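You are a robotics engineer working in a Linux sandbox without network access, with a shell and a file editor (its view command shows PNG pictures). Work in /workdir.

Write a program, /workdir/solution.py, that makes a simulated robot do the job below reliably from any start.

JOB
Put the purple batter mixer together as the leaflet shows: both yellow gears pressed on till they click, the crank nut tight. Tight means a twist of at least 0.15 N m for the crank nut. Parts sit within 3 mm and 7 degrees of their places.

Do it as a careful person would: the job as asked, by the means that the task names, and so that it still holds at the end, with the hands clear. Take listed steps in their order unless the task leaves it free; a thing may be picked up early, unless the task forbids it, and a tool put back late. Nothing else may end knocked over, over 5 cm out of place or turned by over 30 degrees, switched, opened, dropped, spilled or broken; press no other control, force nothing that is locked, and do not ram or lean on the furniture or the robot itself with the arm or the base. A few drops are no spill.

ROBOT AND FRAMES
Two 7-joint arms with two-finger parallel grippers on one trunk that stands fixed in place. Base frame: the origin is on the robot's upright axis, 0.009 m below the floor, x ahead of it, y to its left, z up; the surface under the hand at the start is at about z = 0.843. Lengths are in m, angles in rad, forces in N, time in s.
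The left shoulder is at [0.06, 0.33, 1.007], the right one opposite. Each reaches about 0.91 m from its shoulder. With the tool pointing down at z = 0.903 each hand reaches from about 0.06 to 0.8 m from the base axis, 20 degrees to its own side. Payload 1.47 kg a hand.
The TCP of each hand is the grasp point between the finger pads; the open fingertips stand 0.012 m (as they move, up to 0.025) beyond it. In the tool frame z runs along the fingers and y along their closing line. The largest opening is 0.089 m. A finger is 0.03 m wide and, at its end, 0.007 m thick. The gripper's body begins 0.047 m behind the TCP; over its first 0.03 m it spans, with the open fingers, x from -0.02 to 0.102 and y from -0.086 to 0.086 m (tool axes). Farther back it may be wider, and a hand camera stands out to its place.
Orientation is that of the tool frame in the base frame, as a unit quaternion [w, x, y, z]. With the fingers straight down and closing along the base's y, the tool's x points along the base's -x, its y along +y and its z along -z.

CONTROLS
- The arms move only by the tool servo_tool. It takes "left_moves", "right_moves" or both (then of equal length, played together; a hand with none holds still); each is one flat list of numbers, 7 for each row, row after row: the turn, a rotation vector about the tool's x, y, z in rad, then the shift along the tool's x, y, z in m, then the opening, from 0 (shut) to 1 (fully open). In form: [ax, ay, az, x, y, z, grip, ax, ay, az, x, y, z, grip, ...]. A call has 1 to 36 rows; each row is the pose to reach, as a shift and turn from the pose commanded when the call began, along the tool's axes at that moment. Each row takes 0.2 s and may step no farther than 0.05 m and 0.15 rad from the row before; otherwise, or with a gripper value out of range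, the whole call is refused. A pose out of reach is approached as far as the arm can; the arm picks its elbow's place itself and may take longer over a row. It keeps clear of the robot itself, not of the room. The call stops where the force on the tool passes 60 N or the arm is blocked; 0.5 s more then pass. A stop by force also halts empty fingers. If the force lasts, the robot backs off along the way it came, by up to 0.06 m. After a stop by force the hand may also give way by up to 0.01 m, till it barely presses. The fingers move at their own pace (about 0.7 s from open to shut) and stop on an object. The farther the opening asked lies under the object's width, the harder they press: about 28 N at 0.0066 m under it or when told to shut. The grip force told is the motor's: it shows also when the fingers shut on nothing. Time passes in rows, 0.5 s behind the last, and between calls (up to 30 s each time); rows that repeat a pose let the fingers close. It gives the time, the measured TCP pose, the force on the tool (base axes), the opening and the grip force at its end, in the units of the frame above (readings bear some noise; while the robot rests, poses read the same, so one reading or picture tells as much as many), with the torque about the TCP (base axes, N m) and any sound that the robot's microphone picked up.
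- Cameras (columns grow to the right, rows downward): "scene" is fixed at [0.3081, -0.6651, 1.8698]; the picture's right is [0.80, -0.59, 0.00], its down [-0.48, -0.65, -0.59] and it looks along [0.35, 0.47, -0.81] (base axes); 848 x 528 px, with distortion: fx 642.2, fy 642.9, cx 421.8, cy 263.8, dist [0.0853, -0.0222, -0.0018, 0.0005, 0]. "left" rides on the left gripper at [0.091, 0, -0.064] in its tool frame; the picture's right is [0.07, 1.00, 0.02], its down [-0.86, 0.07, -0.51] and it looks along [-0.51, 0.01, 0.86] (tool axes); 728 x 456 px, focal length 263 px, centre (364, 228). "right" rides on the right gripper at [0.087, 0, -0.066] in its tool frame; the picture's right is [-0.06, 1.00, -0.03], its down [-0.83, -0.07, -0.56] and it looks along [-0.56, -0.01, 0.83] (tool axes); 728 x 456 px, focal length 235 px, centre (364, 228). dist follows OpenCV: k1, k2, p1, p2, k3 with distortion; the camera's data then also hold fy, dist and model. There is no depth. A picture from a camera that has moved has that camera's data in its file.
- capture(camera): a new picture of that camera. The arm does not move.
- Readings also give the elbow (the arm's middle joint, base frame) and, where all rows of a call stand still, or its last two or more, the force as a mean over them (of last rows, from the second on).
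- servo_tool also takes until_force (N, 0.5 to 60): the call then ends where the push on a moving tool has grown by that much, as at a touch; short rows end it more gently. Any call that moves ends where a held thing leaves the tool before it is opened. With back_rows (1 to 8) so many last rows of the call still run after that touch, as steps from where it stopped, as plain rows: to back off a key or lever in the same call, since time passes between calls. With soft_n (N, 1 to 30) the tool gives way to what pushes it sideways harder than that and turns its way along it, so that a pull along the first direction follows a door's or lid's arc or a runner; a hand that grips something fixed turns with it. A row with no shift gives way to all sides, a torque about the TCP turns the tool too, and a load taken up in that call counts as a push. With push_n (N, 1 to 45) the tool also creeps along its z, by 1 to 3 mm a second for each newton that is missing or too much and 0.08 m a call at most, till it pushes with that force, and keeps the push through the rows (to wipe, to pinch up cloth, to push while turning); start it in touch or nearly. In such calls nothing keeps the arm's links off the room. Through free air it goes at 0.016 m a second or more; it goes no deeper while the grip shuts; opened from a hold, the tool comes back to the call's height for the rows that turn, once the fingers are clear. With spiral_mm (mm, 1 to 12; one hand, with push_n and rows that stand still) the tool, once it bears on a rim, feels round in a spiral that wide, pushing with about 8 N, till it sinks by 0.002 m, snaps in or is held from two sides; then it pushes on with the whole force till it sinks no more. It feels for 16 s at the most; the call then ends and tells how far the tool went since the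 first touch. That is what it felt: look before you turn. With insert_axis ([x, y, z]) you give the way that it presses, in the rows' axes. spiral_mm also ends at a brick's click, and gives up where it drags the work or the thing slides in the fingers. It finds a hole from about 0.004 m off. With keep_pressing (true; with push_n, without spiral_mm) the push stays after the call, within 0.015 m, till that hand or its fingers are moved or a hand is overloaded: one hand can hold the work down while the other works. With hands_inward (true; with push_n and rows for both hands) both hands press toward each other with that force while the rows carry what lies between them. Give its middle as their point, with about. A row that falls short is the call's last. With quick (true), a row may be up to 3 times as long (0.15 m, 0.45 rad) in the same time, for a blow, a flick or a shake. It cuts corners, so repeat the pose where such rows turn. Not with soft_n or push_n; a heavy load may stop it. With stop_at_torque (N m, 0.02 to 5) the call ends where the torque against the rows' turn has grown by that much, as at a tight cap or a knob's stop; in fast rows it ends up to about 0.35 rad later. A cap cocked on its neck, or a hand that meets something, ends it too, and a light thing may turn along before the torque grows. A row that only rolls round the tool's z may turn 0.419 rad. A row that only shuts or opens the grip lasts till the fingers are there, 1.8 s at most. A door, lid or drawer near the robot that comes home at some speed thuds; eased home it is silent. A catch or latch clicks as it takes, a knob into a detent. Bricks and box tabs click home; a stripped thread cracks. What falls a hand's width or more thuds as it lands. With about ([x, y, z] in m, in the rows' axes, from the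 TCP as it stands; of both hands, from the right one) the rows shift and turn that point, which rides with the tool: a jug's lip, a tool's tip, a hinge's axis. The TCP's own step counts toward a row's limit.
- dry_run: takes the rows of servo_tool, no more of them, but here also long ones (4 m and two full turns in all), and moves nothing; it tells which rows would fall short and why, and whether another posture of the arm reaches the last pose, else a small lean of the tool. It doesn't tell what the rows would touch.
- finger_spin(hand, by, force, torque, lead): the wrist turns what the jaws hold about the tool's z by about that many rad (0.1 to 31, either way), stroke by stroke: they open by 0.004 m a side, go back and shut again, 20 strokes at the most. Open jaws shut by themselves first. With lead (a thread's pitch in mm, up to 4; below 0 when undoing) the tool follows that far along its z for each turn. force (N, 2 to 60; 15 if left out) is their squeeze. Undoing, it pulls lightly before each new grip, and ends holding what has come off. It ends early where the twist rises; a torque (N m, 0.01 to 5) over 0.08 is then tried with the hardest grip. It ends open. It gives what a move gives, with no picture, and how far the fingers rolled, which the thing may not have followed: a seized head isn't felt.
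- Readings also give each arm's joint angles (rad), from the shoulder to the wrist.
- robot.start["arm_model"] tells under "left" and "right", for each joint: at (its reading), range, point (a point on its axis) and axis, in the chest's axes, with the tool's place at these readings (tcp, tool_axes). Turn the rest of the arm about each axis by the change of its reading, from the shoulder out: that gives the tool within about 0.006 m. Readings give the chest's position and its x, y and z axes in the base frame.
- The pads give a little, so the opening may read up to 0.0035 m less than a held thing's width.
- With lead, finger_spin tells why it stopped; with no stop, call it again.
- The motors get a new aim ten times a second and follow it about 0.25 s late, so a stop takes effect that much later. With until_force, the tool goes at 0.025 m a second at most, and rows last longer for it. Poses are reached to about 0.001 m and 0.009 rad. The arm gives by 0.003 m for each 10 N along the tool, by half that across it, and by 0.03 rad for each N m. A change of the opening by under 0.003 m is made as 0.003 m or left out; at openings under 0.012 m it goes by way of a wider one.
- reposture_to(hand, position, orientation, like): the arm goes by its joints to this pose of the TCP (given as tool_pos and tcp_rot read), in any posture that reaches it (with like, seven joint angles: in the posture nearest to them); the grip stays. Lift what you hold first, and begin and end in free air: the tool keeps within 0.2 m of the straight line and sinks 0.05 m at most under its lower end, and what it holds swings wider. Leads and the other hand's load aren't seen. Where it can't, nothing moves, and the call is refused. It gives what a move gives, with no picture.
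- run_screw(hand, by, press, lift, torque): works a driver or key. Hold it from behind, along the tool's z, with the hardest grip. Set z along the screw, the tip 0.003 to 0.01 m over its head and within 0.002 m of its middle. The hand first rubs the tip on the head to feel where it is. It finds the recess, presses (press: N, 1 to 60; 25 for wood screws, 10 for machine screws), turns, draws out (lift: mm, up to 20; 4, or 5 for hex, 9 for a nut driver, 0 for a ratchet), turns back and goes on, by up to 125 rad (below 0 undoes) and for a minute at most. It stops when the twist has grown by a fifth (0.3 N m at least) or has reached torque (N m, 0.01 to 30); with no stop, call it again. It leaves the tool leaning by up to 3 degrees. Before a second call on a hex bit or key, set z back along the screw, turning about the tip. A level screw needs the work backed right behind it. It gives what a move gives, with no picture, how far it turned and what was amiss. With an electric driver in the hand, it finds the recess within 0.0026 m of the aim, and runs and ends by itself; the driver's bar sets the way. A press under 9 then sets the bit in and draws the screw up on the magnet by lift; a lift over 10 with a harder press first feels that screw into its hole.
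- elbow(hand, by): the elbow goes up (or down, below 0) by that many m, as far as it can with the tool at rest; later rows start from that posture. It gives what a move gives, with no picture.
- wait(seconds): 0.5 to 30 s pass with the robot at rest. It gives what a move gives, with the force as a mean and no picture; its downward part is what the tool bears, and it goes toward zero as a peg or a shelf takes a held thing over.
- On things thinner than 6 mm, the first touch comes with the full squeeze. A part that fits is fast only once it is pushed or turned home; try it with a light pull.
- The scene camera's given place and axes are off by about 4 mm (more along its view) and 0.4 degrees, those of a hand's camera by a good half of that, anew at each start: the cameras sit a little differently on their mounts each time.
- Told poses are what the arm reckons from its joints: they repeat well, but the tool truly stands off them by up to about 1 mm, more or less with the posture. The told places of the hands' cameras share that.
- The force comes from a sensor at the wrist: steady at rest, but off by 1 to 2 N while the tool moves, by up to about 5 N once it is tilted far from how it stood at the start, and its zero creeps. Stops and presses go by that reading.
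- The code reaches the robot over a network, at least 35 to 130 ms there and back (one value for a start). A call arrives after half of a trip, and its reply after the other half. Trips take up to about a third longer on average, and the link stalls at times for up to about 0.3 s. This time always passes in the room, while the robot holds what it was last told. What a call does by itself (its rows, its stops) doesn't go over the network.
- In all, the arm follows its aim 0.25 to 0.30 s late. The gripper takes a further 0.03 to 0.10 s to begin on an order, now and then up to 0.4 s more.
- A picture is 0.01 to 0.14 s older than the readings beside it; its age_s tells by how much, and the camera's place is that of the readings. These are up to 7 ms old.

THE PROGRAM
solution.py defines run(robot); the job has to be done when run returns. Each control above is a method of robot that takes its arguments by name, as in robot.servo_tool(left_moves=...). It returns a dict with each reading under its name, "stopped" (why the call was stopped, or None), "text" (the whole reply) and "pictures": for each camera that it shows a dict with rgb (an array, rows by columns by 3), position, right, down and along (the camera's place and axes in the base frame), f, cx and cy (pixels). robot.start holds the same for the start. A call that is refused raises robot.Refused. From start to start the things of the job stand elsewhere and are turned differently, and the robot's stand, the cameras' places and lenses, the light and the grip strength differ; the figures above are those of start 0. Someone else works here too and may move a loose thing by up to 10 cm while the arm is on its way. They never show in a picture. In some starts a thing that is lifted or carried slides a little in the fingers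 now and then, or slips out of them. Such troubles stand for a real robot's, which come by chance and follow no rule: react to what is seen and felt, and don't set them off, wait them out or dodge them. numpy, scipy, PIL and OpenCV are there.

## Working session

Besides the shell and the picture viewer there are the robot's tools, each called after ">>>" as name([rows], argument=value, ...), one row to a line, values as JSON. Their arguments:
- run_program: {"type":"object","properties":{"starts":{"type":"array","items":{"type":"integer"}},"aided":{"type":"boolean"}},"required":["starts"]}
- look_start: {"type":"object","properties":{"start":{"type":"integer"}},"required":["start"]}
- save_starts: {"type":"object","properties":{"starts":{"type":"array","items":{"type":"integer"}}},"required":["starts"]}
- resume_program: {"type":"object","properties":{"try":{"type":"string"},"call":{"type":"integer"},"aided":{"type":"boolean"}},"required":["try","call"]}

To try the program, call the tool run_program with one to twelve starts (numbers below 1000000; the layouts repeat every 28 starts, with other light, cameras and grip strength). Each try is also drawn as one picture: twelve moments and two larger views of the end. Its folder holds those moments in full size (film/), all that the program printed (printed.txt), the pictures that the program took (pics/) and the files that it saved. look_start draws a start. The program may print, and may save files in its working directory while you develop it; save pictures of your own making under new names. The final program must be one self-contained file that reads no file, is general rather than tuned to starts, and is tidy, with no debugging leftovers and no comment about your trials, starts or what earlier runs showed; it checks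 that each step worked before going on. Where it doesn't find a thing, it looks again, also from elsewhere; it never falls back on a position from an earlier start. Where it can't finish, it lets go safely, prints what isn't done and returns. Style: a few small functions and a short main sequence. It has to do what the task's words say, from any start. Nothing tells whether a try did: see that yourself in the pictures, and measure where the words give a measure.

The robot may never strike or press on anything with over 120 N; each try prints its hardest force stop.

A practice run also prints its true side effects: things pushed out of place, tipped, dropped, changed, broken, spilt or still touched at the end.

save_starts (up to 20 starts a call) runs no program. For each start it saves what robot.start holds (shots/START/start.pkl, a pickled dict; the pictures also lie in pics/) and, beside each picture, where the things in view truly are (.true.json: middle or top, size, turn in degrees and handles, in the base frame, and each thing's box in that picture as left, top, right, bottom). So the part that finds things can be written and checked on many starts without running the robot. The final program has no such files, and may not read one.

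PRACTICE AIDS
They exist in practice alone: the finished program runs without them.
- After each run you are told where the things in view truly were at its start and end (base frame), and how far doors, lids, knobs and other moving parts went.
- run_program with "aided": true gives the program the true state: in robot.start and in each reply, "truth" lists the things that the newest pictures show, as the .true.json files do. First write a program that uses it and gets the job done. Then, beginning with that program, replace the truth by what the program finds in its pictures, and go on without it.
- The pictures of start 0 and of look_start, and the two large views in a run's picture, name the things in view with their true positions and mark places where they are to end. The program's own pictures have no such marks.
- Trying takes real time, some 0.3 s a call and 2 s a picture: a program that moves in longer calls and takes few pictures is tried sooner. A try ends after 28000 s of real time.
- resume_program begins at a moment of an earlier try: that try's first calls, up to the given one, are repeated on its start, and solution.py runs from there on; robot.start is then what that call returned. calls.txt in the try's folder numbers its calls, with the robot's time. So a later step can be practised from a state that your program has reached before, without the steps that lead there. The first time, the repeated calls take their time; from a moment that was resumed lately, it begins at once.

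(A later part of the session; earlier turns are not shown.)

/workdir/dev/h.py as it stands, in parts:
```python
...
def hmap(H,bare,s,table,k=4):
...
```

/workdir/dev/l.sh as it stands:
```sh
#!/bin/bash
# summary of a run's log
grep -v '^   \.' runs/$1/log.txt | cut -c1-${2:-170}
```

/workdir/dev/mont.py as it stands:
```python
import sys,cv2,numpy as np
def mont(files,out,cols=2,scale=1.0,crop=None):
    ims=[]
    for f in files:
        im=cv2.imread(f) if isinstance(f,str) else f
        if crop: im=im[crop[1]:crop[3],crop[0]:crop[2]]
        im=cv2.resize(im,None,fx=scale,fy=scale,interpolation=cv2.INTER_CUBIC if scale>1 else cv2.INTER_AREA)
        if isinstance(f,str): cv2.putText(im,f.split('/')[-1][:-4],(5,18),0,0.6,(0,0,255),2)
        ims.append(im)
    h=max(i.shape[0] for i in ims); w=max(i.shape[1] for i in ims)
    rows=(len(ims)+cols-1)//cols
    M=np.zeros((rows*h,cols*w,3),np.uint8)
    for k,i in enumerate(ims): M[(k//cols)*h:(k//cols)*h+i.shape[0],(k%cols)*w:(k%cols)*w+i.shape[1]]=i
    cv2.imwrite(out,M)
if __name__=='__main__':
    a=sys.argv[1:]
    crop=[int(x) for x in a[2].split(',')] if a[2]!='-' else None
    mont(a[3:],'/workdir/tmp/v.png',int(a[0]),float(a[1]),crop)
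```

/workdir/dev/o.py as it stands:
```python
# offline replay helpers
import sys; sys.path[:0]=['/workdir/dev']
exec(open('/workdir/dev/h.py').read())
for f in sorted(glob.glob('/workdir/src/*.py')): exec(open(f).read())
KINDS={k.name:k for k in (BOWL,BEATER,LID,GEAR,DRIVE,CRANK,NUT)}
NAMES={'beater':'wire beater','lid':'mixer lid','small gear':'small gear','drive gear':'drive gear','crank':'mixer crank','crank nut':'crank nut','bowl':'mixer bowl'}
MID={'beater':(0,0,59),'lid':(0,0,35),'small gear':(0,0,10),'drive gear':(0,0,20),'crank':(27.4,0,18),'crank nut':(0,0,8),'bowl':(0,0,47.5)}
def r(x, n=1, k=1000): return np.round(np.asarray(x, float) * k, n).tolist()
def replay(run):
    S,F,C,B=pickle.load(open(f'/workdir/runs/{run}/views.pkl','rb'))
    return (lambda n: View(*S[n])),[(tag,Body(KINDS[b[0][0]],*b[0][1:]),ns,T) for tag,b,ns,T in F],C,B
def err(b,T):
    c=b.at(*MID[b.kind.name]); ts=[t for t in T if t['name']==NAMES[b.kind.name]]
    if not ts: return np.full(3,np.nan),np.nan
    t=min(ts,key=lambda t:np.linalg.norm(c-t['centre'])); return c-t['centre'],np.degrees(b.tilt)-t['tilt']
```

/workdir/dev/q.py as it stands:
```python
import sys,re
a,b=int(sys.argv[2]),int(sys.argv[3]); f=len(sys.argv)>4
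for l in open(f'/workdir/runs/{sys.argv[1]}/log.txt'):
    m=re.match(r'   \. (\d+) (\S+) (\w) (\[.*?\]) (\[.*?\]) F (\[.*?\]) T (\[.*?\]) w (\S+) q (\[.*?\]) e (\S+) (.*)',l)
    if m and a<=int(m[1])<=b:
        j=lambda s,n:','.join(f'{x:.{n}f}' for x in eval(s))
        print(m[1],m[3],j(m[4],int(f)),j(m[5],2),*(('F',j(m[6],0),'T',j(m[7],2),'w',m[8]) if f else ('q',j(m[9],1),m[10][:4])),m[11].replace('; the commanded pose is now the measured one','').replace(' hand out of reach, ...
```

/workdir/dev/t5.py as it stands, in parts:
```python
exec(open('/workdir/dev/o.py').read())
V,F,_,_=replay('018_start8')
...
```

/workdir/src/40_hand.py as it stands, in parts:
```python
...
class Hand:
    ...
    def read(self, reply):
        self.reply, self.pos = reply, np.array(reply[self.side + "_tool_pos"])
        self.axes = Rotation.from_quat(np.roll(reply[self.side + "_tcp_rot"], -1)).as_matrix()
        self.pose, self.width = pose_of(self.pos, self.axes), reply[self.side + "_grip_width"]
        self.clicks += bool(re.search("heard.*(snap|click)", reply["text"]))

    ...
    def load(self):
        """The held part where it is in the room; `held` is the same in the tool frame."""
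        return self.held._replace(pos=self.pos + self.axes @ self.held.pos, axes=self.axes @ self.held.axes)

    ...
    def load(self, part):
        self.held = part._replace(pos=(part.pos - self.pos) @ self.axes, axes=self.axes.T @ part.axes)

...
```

```bash
cd /workdir && bash dev/l.sh 020_start8 | grep -v stock | head -12; python3 dev/q.py 020_start8 100 128; echo; bash dev/l.sh 020_start10 | grep -v stock | sed 's/ at \[[^]]*\]//; s/\[[0-9]*, [0-9]*, \([0-9]*\)\]/\1/'
```

```text
calibrated bowl at [574.0, 70.0, 764.0] yaw -45 tilt 0 ERR [-2.0, 1.3, 0.6] true yaw 135.0 tilt 0 [0.919, 0.913] [[-0.6, -1.3, -2.0, 1.5, 0.8, 4.4], [0.5, 1.3, 0.5, -0.1,
calibrated bowl at [576.0, 69.0, 762.0] yaw -45 tilt 0 ERR [-0.3, 0.2, -0.5] true yaw 135.0 tilt 0 [0.92, 0.913] [[0.5, -3.6, -1.2, 2.3, 1.2, 4.0], [4.6, 2.3, 4.0, -6.9, 
plan 100 beater 5.9 left [0.59, 0.4, 0.75, -0.43, 0.0, 0.0] [412.0, -85.0, 758.0]
plan 100 beater 8.6 left [0.73, 0.3, 0.75, 0.53, 0.0, 0.0] [500.0, -135.0, 758.0]
plan 100 beater 6.3 left [0.59, 0.4, 0.75, -0.43, 0.0, 0.0] [492.0, -45.0, 758.0]
plan 100 beater 9.2 left [0.73, 0.3, 0.75, 0.53, 0.0, 0.0] [500.0, -135.0, 758.0]
plan 100 lid 0.4 right [0.49, -0.16, 0.77, 2.36, 0.0, 0.0] None
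plan 100 small gear 0.6 right [0.44, 0.1, 0.75, 2.75, 0.0, 0.0] None
plan 100 small gear 0.6 right [0.69, -0.28, 0.75, 5.11, 0.0, 0.0] None
plan 100 small gear 0.6 right [0.44, 0.1, 0.75, 2.75, 0.0, 0.0] None
plan 100 small gear 0.6 right [0.69, -0.28, 0.75, 1.57, 0.0, 0.0] None
plan 100 drive gear 2.6 left [0.71, 0.11, 0.77, 4.49, 0.0, 0.0] None
101 l 549,82,919 1.53,-0.20,-0.01 q 1.0,0.3,-0.7,1.9,0.5,1.0,1.7 1.27 
102 l 536,454,918 -0.44,-0.00,-0.00 q 0.4,0.2,-0.7,2.0,0.1,1.0,-0.8 1.28 
103 l 563,461,816 -0.43,-0.01,-0.00 q 0.3,0.5,-0.6,2.0,0.4,0.8,-0.9 1.25 
104 l 563,461,816 -0.43,-0.00,-0.00 q 0.1,0.4,-0.4,2.0,0.2,0.8,-0.8 1.25 ['left: row 1']
105 l 563,461,816 -0.43,-0.00,-0.00 q 0.1,0.4,-0.4,2.0,0.2,0.8,-0.8 1.25 
107 l 525,379,816 -0.43,-0.00,0.00 q 0.3,0.2,-0.4,2.2,0.1,0.7,-0.6 1.27 
108 l 525,379,816 -0.43,-0.00,-0.00 q 0.3,0.2,-0.4,2.2,0.1,0.7,-0.6 1.27 
110 l 595,398,816 -0.43,-0.01,-0.00 q 0.2,0.4,-0.4,1.9,0.2,0.8,-0.7 1.24 
111 l 594,397,806 -0.43,-0.00,-0.00 q 0.2,0.5,-0.4,1.9,0.2,0.8,-0.7 1.24 
112 l 594,397,806 -0.43,-0.00,-0.00 q 0.2,0.5,-0.4,1.9,0.2,0.8,-0.7 1.24 
114 l 594,397,806 -0.43,0.00,0.00 q 0.2,0.5,-0.4,2.0,0.2,0.8,-0.7 1.24 
115 l 594,397,806 -0.43,0.00,0.00 q 0.2,0.5,-0.4,2.0,0.2,0.8,-0.7 1.24 
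116 l 594,397,796 -0.43,0.00,0.00 q 0.2,0.5,-0.3,2.0,0.2,0.7,-0.7 1.24 
117 l 594,396,747 -0.44,0.00,0.00 q 0.2,0.6,-0.3,2.0,0.3,0.6,-0.7 1.22 
118 l 594,396,747 -0.44,0.00,0.00 q 0.2,0.6,-0.3,2.0,0.3,0.6,-0.7 1.22 
119 l 594,396,787 -0.44,0.00,0.00 q 0.2,0.5,-0.4,2.0,0.3,0.7,-0.7 1.24 
120 l 574,394,920 -0.44,0.00,0.00 q 0.3,0.2,-0.4,1.9,0.1,1.0,-0.6 1.28 
121 l 521,33,919 -1.70,0.33,1.56 q 0.8,0.2,0.0,2.5,-2.4,1.3,1.6 1.27 
122 l 441,-18,923 -2.35,0.40,2.35 q 0.9,0.8,0.1,2.4,-2.6,2.4,2.1 1.16 ['the left wrist leant on something, up to 61 N', 'hardest press of base, trunk or arm so far: 60 N', 'stops so far: 1', 'stopped 
123 l 440,-18,982 -2.35,0.41,2.35 q 0.9,0.6,0.0,2.5,-2.6,2.3,2.1 1.21 ['the left wrist leant on something, up to 12 N', 'hardest press of base, trunk or arm so far: 60 N', 'stops so far: 1']
124 l 365,28,982 -1.09,0.40,2.35 q 1.0,0.9,0.3,1.8,-1.5,2.6,1.6 1.14 ['hardest press of base, trunk or arm so far: 60 N', 'stops so far: 1']
125 l 364,28,924 -1.09,0.41,2.36 q 1.0,1.1,0.3,1.7,-1.5,2.7,1.7 1.09 ["left: row 4 (row 4: the arm would meet the robot's body; short by 0.017 m and 0.0 rad)", 'the left wrist leant on something, up 
126 l 365,28,984 -1.09,0.41,2.36 q 1.0,0.9,0.3,1.8,-1.5,2.6,1.6 1.14 ['the left wrist leant on something, up to 11 N', 'hardest press of base, trunk or arm so far: 60 N', 'stops so far: 2, the hardes
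127 l 366,28,1084 -1.09,0.41,2.36 q 1.0,0.6,0.4,2.0,-1.7,2.6,1.4 1.21 ['hardest press of base, trunk or arm so far: 60 N', 'stops so far: 2, the hardest at 60 N']
128 l 316,171,1085 -0.46,0.40,2.35 q 0.9,0.5,0.2,2.1,-1.0,2.7,1.6 1.23 ['hardest press of base, trunk or arm so far: 60 N', 'stops so far: 2, the hardest at 60 N']

calibrated bowl yaw 13 tilt 0 ERR [-2.8, 0.4, -2.2] true yaw 13.0 tilt 0 [1.068, 1.003] [[0.2, 0.7, 0.2, 2.9, 3.3, -2.1], [-0.2, 0.7, 2.1, -2.3, 
calibrated bowl yaw 13 tilt 0 ERR [0.1, 0.3, 0.1] true yaw 13.0 tilt 0 [1.067, 1.0] [[0.3, -0.8, -0.3, 0.4, 1.3, 0.4], [-0.5, -2.2, 0.4, -3.1, 3.
plan 110 beater 1.1 left [0.48, -0.05, 0.87, 0.39, 0.65, 0.0] None
plan 110 beater 1.1 left [0.56, 0.27, 0.87, 0.79, 0.65, 0.0] None
plan 110 beater 0.4 right [0.49, -0.05, 0.86, 1.96, 0.12, 0.0] None
plan 110 beater 0.6 left [0.57, 0.27, 0.87, 1.57, 0.25, 0.0] None
plan 110 lid 5.8 right [0.4, -0.22, 0.83, 0.79, 0.12, 0.0] None
plan 110 small gear 23.3 right [0.77, -0.18, 0.81, 0.39, 0.85, 0.0] [585.0, -155.0, 782.0]
plan 110 small gear 21.1 left [0.76, 0.22, 0.81, 5.11, 0.65, 0.0] None
plan 110 small gear 8.0 right [0.78, -0.19, 0.81, 0.79, 0.85, 0.0] [425.0, 85.0, 782.0]
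plan 110 small gear 6.5 left [0.76, 0.22, 0.81, 5.11, 0.65, 0.0] [505.0, -35.0, 782.0]
plan 110 drive gear 11.9 right [0.49, 0.04, 0.82, 1.94, 0.25, 0.0] None
plan 110 crank 11.9 right [0.62, -0.26, 0.8, 0.66, 0.25, 0.0] None
plan 110 crank nut 10.8 left [0.71, 0.15, 0.8, 0.79, 0.25, 0.0] None
plan 110 beater 1.1 right [0.48, -0.05, 0.87, 5.89, 0.65, 0.0] None
plan 110 beater 1.1 right [0.57, 0.27, 0.87, 1.18, 0.65, 0.0] None
part 27 beater yaw -42 tilt 0 ERR [-0.9, 0.5, -1.6] true yaw -88.0 tilt 0 moved [-0.6, 0.3, -1.4] 0.69
mixer 30 bowl yaw 13 tilt 0 ERR [0.1, 0.9, 0.1] true yaw 13.0 tilt 0 moved 0.5 0.96
held 30 beater yaw -123 tilt 0 ERR [-1.4, 0.7, -4.9] true yaw -167.0 tilt 0 slid [-1.7, 0.9, 2.2] [-10.5, 0.8, 13.6] 0.50
lowered 151 [-0.2, 0.3, -4.1]
home 151 [-0.2, 0.3, -4.1]
plan 153 beater 0.4 right [0.48, -0.05, 0.86, 1.18, 0.12, 0.0] None
part 33 beater yaw 136 tilt 0 ERR [-0.4, 0.5, -2.2] true yaw -180.0 tilt 0 moved [-0.1, -0.1, -1.7] 0.68
mixer 36 bowl yaw 13 tilt 0 ERR [0.0, 0.5, 0.2] true yaw 13.0 tilt 0 moved 0.4 0.90
held 36 beater yaw 103 tilt 0 ERR [-0.9, 0.1, -1.9] true yaw 148.0 tilt 0 slid [0.0, 0.0, -0.9] [-1.2, -1.7, 10.4] 0.61
lowered 186 [0.2, 0.1, -2.0]
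home 186 [0.2, 0.1, -2.0]
plan 188 lid 5.7 right [0.4, -0.22, 0.83, 0.79, 0.12, 0.0] None
part 39 lid yaw -177 tilt 0 ERR [0.4, -0.1, 1.2] true yaw 3.0 tilt 0 moved [-0.4, 0.2, -0.4] 0.83
mixer 42 bowl yaw 13 tilt 0 ERR [-0.8, 0.8, -0.1] true yaw 13.0 tilt 0 moved 0.5 0.48
held 42 lid yaw -166 tilt 0 ERR [-0.4, 0.4, 0.9] true yaw 13.0 tilt 0 slid [0.3, 0.6, 0.7] [0.1, -0.3, -0.5] 0.62
lowered 225 [0.6, 0.0, 0.1]
home 227 [0.6, 0.1, 0.5]
plan 229 small gear 22.4 right [0.77, -0.18, 0.81, 0.39, 0.85, 0.0] [585.0, -155.0, 782.0]
plan 229 small gear 21.0 left [0.76, 0.22, 0.81, 5.11, 0.65, 0.0] None
part 45 small gear yaw 126 tilt 0 ERR [-1.0, 0.1, 0.9] true yaw -72.0 tilt 0 moved [0.2, 0.1, 0.1] 0.90
mixer 48 bowl yaw 13 tilt 0 ERR [0.7, -0.2, 0.7] true yaw 13.0 tilt 0 moved 2.0 0.68
held 48 small gear yaw -151 tilt 0 ERR [0.4, 0.1, 5.4] true yaw 10.0 tilt 0 slid [2.9, 0.8, -3.8] [5.1, 0.0, -6.8] 0.28
lowered 269 [0.1, 0.1, 6.8]
home 271 [4.7, -4.4, 4.5]
plan 273 small gear 7.3 right [0.77, -0.18, 0.81, 0.39, 0.85, 0.0] [425.0, 125.0, 782.0]
part 51 small gear yaw 72 tilt 0 ERR [0.5, 2.2, 3.4] true yaw -162.0 tilt 0 moved [0.4, 1.3, 2.7] 0.94
plan 301 small gear 1.8 right [0.43, 0.13, 0.81, 0.79, 0.0, 0.0] None
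part 54 small gear yaw -1 tilt 0 ERR [-0.6, 0.4, 0.3] true yaw 125.0 tilt 0 moved [-0.1, -0.5, -3.4] 0.74
mixer 57 bowl yaw 7 tilt 0 ERR [1.1, 0.9, 0.8] true yaw 13.0 tilt 0 moved 3.4 0.60
held 57 small gear yaw -18 tilt 0 ERR [-0.3, 1.0, 0.6] true yaw 109.0 tilt 0 slid [-0.0, 0.4, 0.2] [-0.1, -0.3, 12.4] 0.40
lowered 332 [0.4, -0.0, 1.0]
home 334 [2.2, -0.2, -1.5]
plan 336 drive gear 13.3 right [0.49, 0.03, 0.82, 1.94, 0.12, 0.0] None
part 60 drive gear yaw 21 tilt 0 ERR [-0.4, 0.7, 0.1] true yaw -159.0 tilt 0 moved [-0.2, 0.4, -0.7] 0.67
mixer 63 bowl yaw 12 tilt 0 ERR [-0.0, -0.0, 0.8] true yaw 13.0 tilt 0 moved 0.9 0.83
held 63 drive gear yaw -83 tilt 0 ERR [-0.7, 1.2, 0.7] true yaw 97.0 tilt 0 slid [0.0, 0.4, 0.1] [-1.3, -0.6, 10.8] 0.53
lowered 372 [0.2, 0.3, -1.1]
home 374 [-0.7, -0.3, -1.1]
plan 376 crank 12.7 right [0.62, -0.26, 0.8, 0.66, 0.12, 0.0] None
part 66 crank yaw 39 tilt 0 ERR [-0.0, 1.1, 0.6] true yaw 38.0 tilt 0 moved [-0.5, 0.8, 0.2] 0.73
mixer 69 bowl yaw 12 tilt 0 ERR [-0.3, -0.1, 0.7] true yaw 13.0 tilt 0 moved 0.3 0.75
held 69 crank yaw 12 tilt 0 ERR [-1.1, 0.5, -0.7] true yaw 13.0 tilt 0 slid [-0.1, 1.3, 1.0] [-0.7, -0.7, 5.9] 0.52
lowered 410 [0.1, -0.2, -1.2]
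home 412 [0.5, 0.0, -1.3]
plan 414 crank nut 12.8 left [0.71, 0.15, 0.8, 0.79, 0.25, 0.0] None
part 72 crank nut yaw 18 tilt 0 ERR [-0.2, -0.4, 0.3] true yaw 103.0 tilt 0 moved [0.4, -0.3, -0.8] 0.94
mixer 75 bowl yaw 12 tilt 0 ERR [0.8, -0.6, 1.2] true yaw 13.0 tilt 0 moved 1.3 0.64
held 75 crank nut yaw -63 tilt 0 ERR [-0.6, 0.2, 0.3] true yaw 22.0 tilt 0 slid [0.0, 0.4, -0.3] [-0.0, -0.1, 0.0] 0.83
lowered 453 [-0.1, -0.2, 2.9]
TROUBLE 638 the nut doesn't get tight
TROUBLE 642 the left hand didn't get to its pose
TROUBLE 645 the left hand didn't get to its pose
TROUBLE 648 the left hand didn't get to its pose
TROUBLE 651 the left hand didn't get to its pose
TROUBLE 654 the left hand didn't get to its pose
TROUBLE 655 the part slipped out of the fingers
cpu 49.507004718000005
```

```bash
cd /workdir && python3 dev/q.py 020_start10 267 272 f; python3 dev/q.py 020_start10 332 334 f;  python3 dev/q.py 020_start10 452 660 f | awk 'NR<9 || (NR>60 && NR<100 && NR%2==0) || NR>183'; python3 dev/mont.py 6 1 - runs/020_start10/fits/0{27,30,40,42,46,48,51,55,56,57,63,69}.png
```

```text
267 l 725.4,-25.7,942.4 0.23,0.65,-0.00 F -1,1,-0 T -0.09,-0.12,-0.09 w 16.4 ['left: row 1']
268 l 723.8,-26.5,931.3 0.23,0.65,0.00 F -1,1,-0 T -0.12,-0.14,-0.10 w 16.4 
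269 l 724.7,-26.3,915.1 0.23,0.65,0.00 F -1,1,1 T -0.06,-0.10,-0.08 w 16.4 ["stopped in row 16 (left hand): the force on the tool changed by as much as was asked; the commanded pose now lies on the row's l
270 l 728.4,-31.2,912.9 0.25,0.69,-0.03 F -4,2,3 T 0.08,0.04,-0.07 w 16.4 ['heard: snap', 'stops so far: 1', 'stopped in row 16 (left hand): the arm was blocked']
271 l 729.3,-30.8,912.8 0.25,0.69,-0.04 F -1,1,1 T -0.02,-0.03,-0.09 w 16.4 ['stops so far: 1']
272 l 729.6,-31.7,911.7 0.25,0.69,-0.04 F -1,1,-0 T -0.09,-0.14,-0.10 w 30.4 ['stops so far: 1']
332 r 659.9,-38.3,910.2 0.41,-0.00,-0.01 F 0,-1,0 T 0.12,0.02,0.00 w 16.4 ['stops so far: 1', "stopped in row 18 (right hand): the force on the tool changed by as much as was asked; the commanded pose now
333 r 661.8,-36.8,907.5 0.41,0.03,-0.01 F -17,-9,46 T -0.21,0.47,-0.03 w 16.1 ['heard: snap', 'stops so far: 1']
334 r 661.7,-38.5,907.7 0.41,0.01,-0.01 F 3,-0,1 T 0.05,-0.26,0.00 w 16.1 ['stops so far: 1']
452 l 696.8,-35.3,977.2 -0.63,0.25,-0.00 F -1,1,-0 T -0.14,-0.11,-0.01 w 27.9 ['stops so far: 1']
453 l 697.2,-35.8,953.2 -0.63,0.25,-0.00 F -1,1,1 T -0.07,-0.10,0.01 w 27.9 ['stops so far: 1', "stopped in row 20 (left hand): the force on the tool changed by as much as was asked; the commanded pose now 
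454 l 697.2,-35.8,953.1 -1.28,0.26,0.00 F -1,-0,10 T 0.12,0.11,0.03 w 27.9 ['stops so far: 1']
455 l 696.9,-35.5,953.1 -1.28,0.25,0.00 F -1,1,1 T -0.10,-0.13,0.02 w 27.9 ['stops so far: 1']
456 l 698.3,-36.1,952.8 -1.28,0.25,-0.01 F -1,0,0 T -0.07,-0.12,0.03 w 40.0 ['stops so far: 1']
457 l 697.4,-34.7,953.3 -0.53,0.25,-0.00 F -1,1,-0 T -0.11,-0.16,0.01 w 40.0 ['stops so far: 1']
458 l 697.4,-34.2,953.0 0.27,0.26,-0.00 F -1,1,0 T -0.16,-0.11,-0.05 w 40.0 ['stops so far: 1']
459 l 697.0,-35.2,953.4 0.27,0.26,-0.00 F -1,1,1 T -0.06,-0.13,-0.02 w 27.6 ['stops so far: 1']
513 l 702.7,-45.4,950.3 0.02,0.25,-0.00 F -1,1,-0 T -0.05,-0.13,0.00 w 28.5 ['stops so far: 1']
515 l 701.6,-48.2,950.1 -1.13,0.28,0.01 F -3,-2,24 T -0.14,-0.06,0.05 w 28.5 ['stops so far: 1']
517 l 700.1,-44.1,947.8 -1.13,0.25,-0.00 F -1,0,-0 T -0.01,-0.22,0.06 w 39.1 ['stops so far: 1']
519 l 702.2,-47.1,950.5 0.02,0.25,-0.01 F -1,0,0 T -0.01,-0.14,0.00 w 39.1 ['stops so far: 1']
521 l 701.9,-48.3,950.5 -1.06,0.28,0.01 F -4,2,25 T -0.11,0.09,0.06 w 28.8 ['stops so far: 1']
523 l 700.5,-46.1,950.5 -1.13,0.25,0.00 F -1,-2,2 T -0.10,-0.33,0.05 w 28.8 ['stops so far: 1']
525 l 700.4,-46.3,950.4 -0.53,0.25,-0.00 F -1,0,-1 T -0.05,-0.19,0.02 w 39.7 ['stops so far: 1']
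527 l 702.0,-46.5,950.7 0.07,0.25,-0.01 F -1,1,-0 T -0.01,-0.18,0.00 w 28.5 ['stops so far: 1']
529 l 702.1,-48.7,950.1 -1.13,0.28,0.01 F -3,1,25 T -0.08,-0.09,0.07 w 28.8 ['stops so far: 1']
531 l 700.3,-46.8,948.2 -1.13,0.25,-0.00 F -1,-0,-0 T 0.04,-0.19,0.06 w 39.7 ['stops so far: 1']
533 l 704.2,-46.9,950.3 0.02,0.25,0.00 F -2,-0,-0 T 0.03,-0.22,0.02 w 39.7 ['stops so far: 1']
535 l 703.6,-50.0,949.1 -1.06,0.28,0.00 F -4,1,24 T 0.01,0.05,0.07 w 27.9 ['stops so far: 1']
537 l 702.5,-48.5,947.0 -1.06,0.25,-0.01 F -1,0,-0 T -0.04,-0.18,0.05 w 40.0 ['stops so far: 1']
539 l 702.9,-49.3,949.5 -0.01,0.25,-0.01 F -1,-0,-0 T 0.04,-0.16,0.02 w 40.0 ['stops so far: 1']
541 l 702.9,-50.1,950.4 -1.06,0.28,0.00 F -2,0,25 T -0.08,0.11,0.08 w 27.9 ['stops so far: 1']
543 l 702.0,-48.9,949.9 -1.06,0.25,-0.01 F -1,0,0 T -0.06,-0.21,0.05 w 40.0 ['stops so far: 1']
545 l 702.1,-50.0,950.9 -0.01,0.26,-0.01 F -1,0,-0 T -0.02,-0.21,0.01 w 40.0 ['stops so far: 1']
547 l 703.4,-50.0,950.2 -1.06,0.28,0.00 F -7,3,25 T -0.15,0.10,0.07 w 27.9 ['stops so far: 1']
549 l 702.4,-48.9,948.5 -1.06,0.25,0.00 F -1,0,0 T -0.02,-0.21,0.05 w 40.0 ['stops so far: 1']
635 l 705.1,-59.6,945.7 -0.22,0.26,-0.01 F -1,-0,1 T 0.04,-0.12,0.02 w 39.7 ['stops so far: 1']
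636 l 705.0,-59.8,945.3 -0.22,0.26,-0.00 F -0,0,0 T 0.01,-0.07,0.01 w 27.9 ['stops so far: 1']
637 l 710.9,-54.5,944.6 -0.82,0.29,-0.00 F -7,4,25 T -0.29,0.04,0.02 w 27.9 ['stops so far: 1']
638 l 710.5,-54.4,944.9 -0.82,0.26,0.00 F -0,-0,2 T -0.19,-0.32,0.05 w 27.9 ['stops so far: 1']
639 l 708.1,-53.0,975.9 -0.82,0.25,-0.00 F -1,0,-3 T 0.02,-0.07,0.02 w 27.9 ['left: row 3 (row 3: the arm is stretched; short by 0.012 m and 0.0 rad)', 'stops so far: 1']
640 l 669.3,-30.7,975.2 -0.82,0.25,0.00 F -0,0,-2 T 0.05,-0.08,0.03 w 27.9 ['stops so far: 1']
641 l 503.5,-57.3,975.2 -2.07,0.26,-0.01 F -0,0,-3 T 0.06,-0.18,0.04 w 27.9 ['stops so far: 1']
642 l 515.5,-67.9,943.5 -2.09,0.28,0.04 F -1,0,1 T 0.12,-0.07,0.04 w 27.9 ['stops so far: 2, the hardest at 67 N', 'stopped in row 5 (left hand): the force on the tool passed its limit at 67 N (the readin
643 l 515.3,-67.1,1003.3 -2.09,0.28,0.04 F -1,0,-3 T 0.03,-0.12,0.03 w 27.9 ['stops so far: 2, the hardest at 67 N']
644 l 472.1,-62.7,1003.0 -2.09,0.27,0.04 F 0,0,-2 T 0.02,-0.23,0.06 w 27.9 ['stops so far: 2, the hardest at 67 N']
645 l 472.9,-65.5,967.2 -2.09,0.29,0.04 F -0,-1,3 T -0.15,-0.11,0.04 w 27.9 ['stops so far: 3, the hardest at 141 N', 'stopped in row 4 (left hand): the force on the tool passed its limit at 141 N (the read
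646 l 472.2,-64.7,1023.8 -2.08,0.28,0.03 F -1,0,-2 T 0.08,-0.16,0.04 w 27.9 ['stops so far: 3, the hardest at 141 N']
647 l 412.9,0.4,1025.1 0.42,0.28,0.04 F -1,0,-3 T -0.04,-0.08,-0.03 w 27.9 ['stops so far: 3, the hardest at 141 N']
648 l 423.4,-11.3,930.8 0.45,0.34,-0.06 F -1,1,3 T -0.22,-0.37,-0.01 w 29.5 ['stops so far: 4, the hardest at 141 N', 'stopped in row 7 (left hand): the force on the tool passed its limit at 85 N (the readi
649 l 422.2,-10.8,989.0 0.45,0.34,-0.05 F -1,0,-3 T 0.02,-0.06,0.00 w 29.5 ['stops so far: 4, the hardest at 141 N']
650 l 409.5,-39.2,988.8 0.44,0.33,-0.04 F -1,1,-2 T 0.05,-0.04,0.03 w 29.5 ['stops so far: 4, the hardest at 141 N']
651 l 408.4,-46.0,886.5 0.45,0.35,-0.11 F -0,0,0 T 0.06,-0.11,-0.03 w 30.1 ['stops so far: 5, the hardest at 141 N', 'stopped in row 6 (left hand): the force on the tool passed its limit at 136 N (the read
652 l 407.0,-45.9,945.4 0.45,0.35,-0.11 F -1,0,-3 T 0.02,-0.08,-0.02 w 28.5 ['stops so far: 5, the hardest at 141 N']
653 l 434.9,-22.8,945.2 -2.06,0.35,-0.11 F -1,0,-3 T -0.03,-0.19,0.04 w 27.9 ['stops so far: 5, the hardest at 141 N']
654 l 446.7,-37.5,886.6 -2.10,0.38,-0.03 F -1,-1,3 T -0.03,-0.23,0.06 w 27.6 ['stops so far: 6, the hardest at 141 N', 'stopped in row 5 (left hand): the force on the tool passed its limit at 86 N (the readi
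655 l 446.3,-36.0,905.9 -2.10,0.38,-0.03 F -1,-0,-0 T 0.02,-0.10,0.04 w 0.0 ['stops so far: 6, the hardest at 141 N', 'stopped in row 2 (left hand): the held thing left the tool']
```

View /workdir/tmp/v.png

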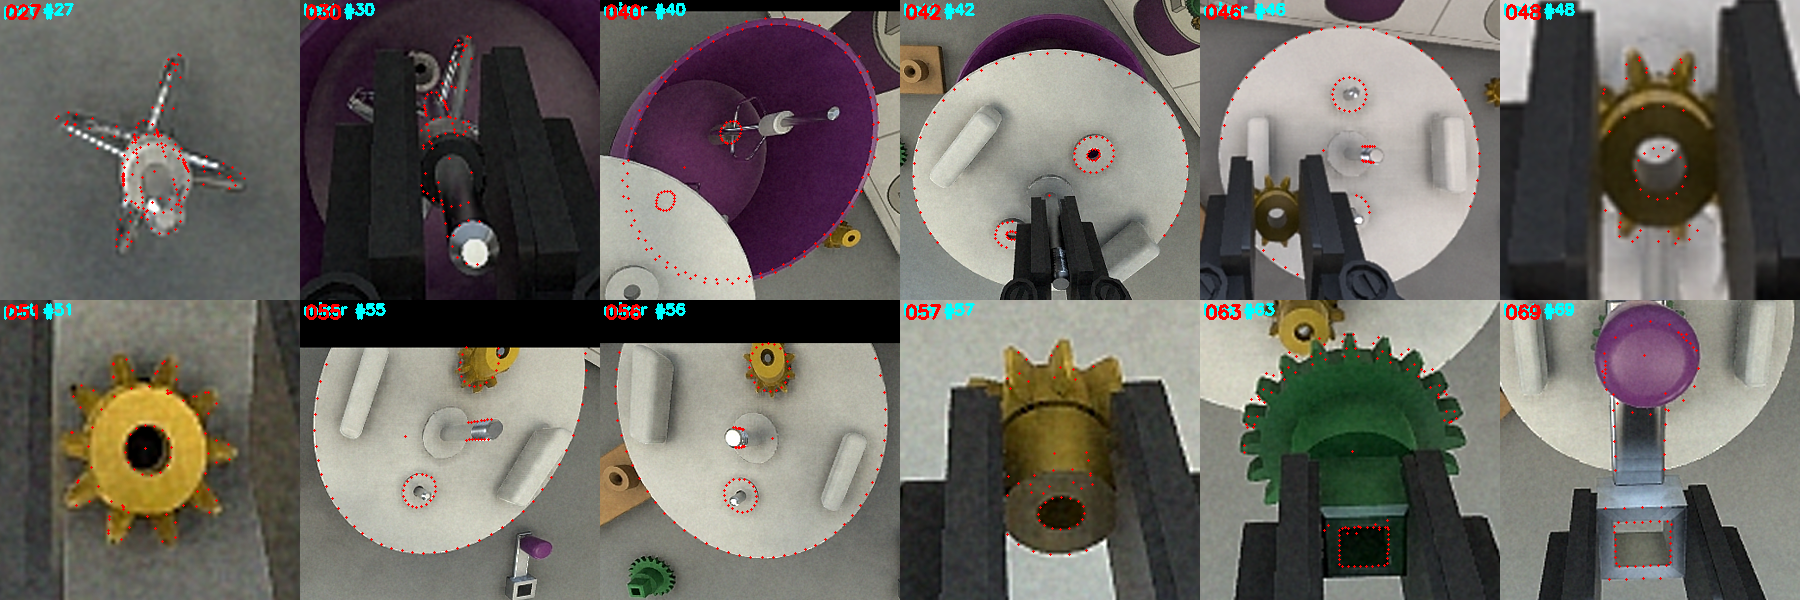

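```bash
cd /workdir && cat > dev/c.py <<'E'
exec(open('/workdir/dev/o.py').read())
ims=[]
for run in sys.argv[1:]:
    V,F,C,B=replay(run); s=int(run.split('start')[1])%28
    ims.append(hmap(C,B,s,V(8).data and pickle.load(open(f'/workdir/runs/{run}/views.pkl','rb'))[0][-1][2],4))
mont(ims,'/workdir/tmp/v.png',2)
E
python3 dev/c.py 020_start10 020_start8; grep -B3 -A1 "snap" runs/007_start15/log.txt | grep '^   \.' | cut -c1-130
```

```text
   . 263.2 l [422.2, -165.2, 993.0] [-1.924, 0.013, 0.018] F [-1.9, 2.2, 28.8] T [0.1, 0.18, -0.02] w 15.9 27.2 q [0.8, 0.5, 0.2, 
   . 264.8 l [421.8, -165.4, 990.1] [-1.924, 0.018, 0.019] F [-5.0, 6.3, 42.1] T [0.18, 0.4, 0.0] w 15.9 28.2 q [0.8, 0.5, 0.2, 1.
   . 321.4 r [494.3, -189.1, 991.9] [1.211, 0.011, -0.002] F [-8.0, -3.0, 29.9] T [-0.04, 0.34, 0.02] w 15.6 27.8 q [0.6, -0.1, -0
   . 323.0 r [494.8, -188.7, 991.2] [1.211, 0.017, -0.007] F [-12.2, -5.6, 42.6] T [-0.05, 0.45, 0.03] w 15.6 28.0 q [0.6, -0.1, -
```

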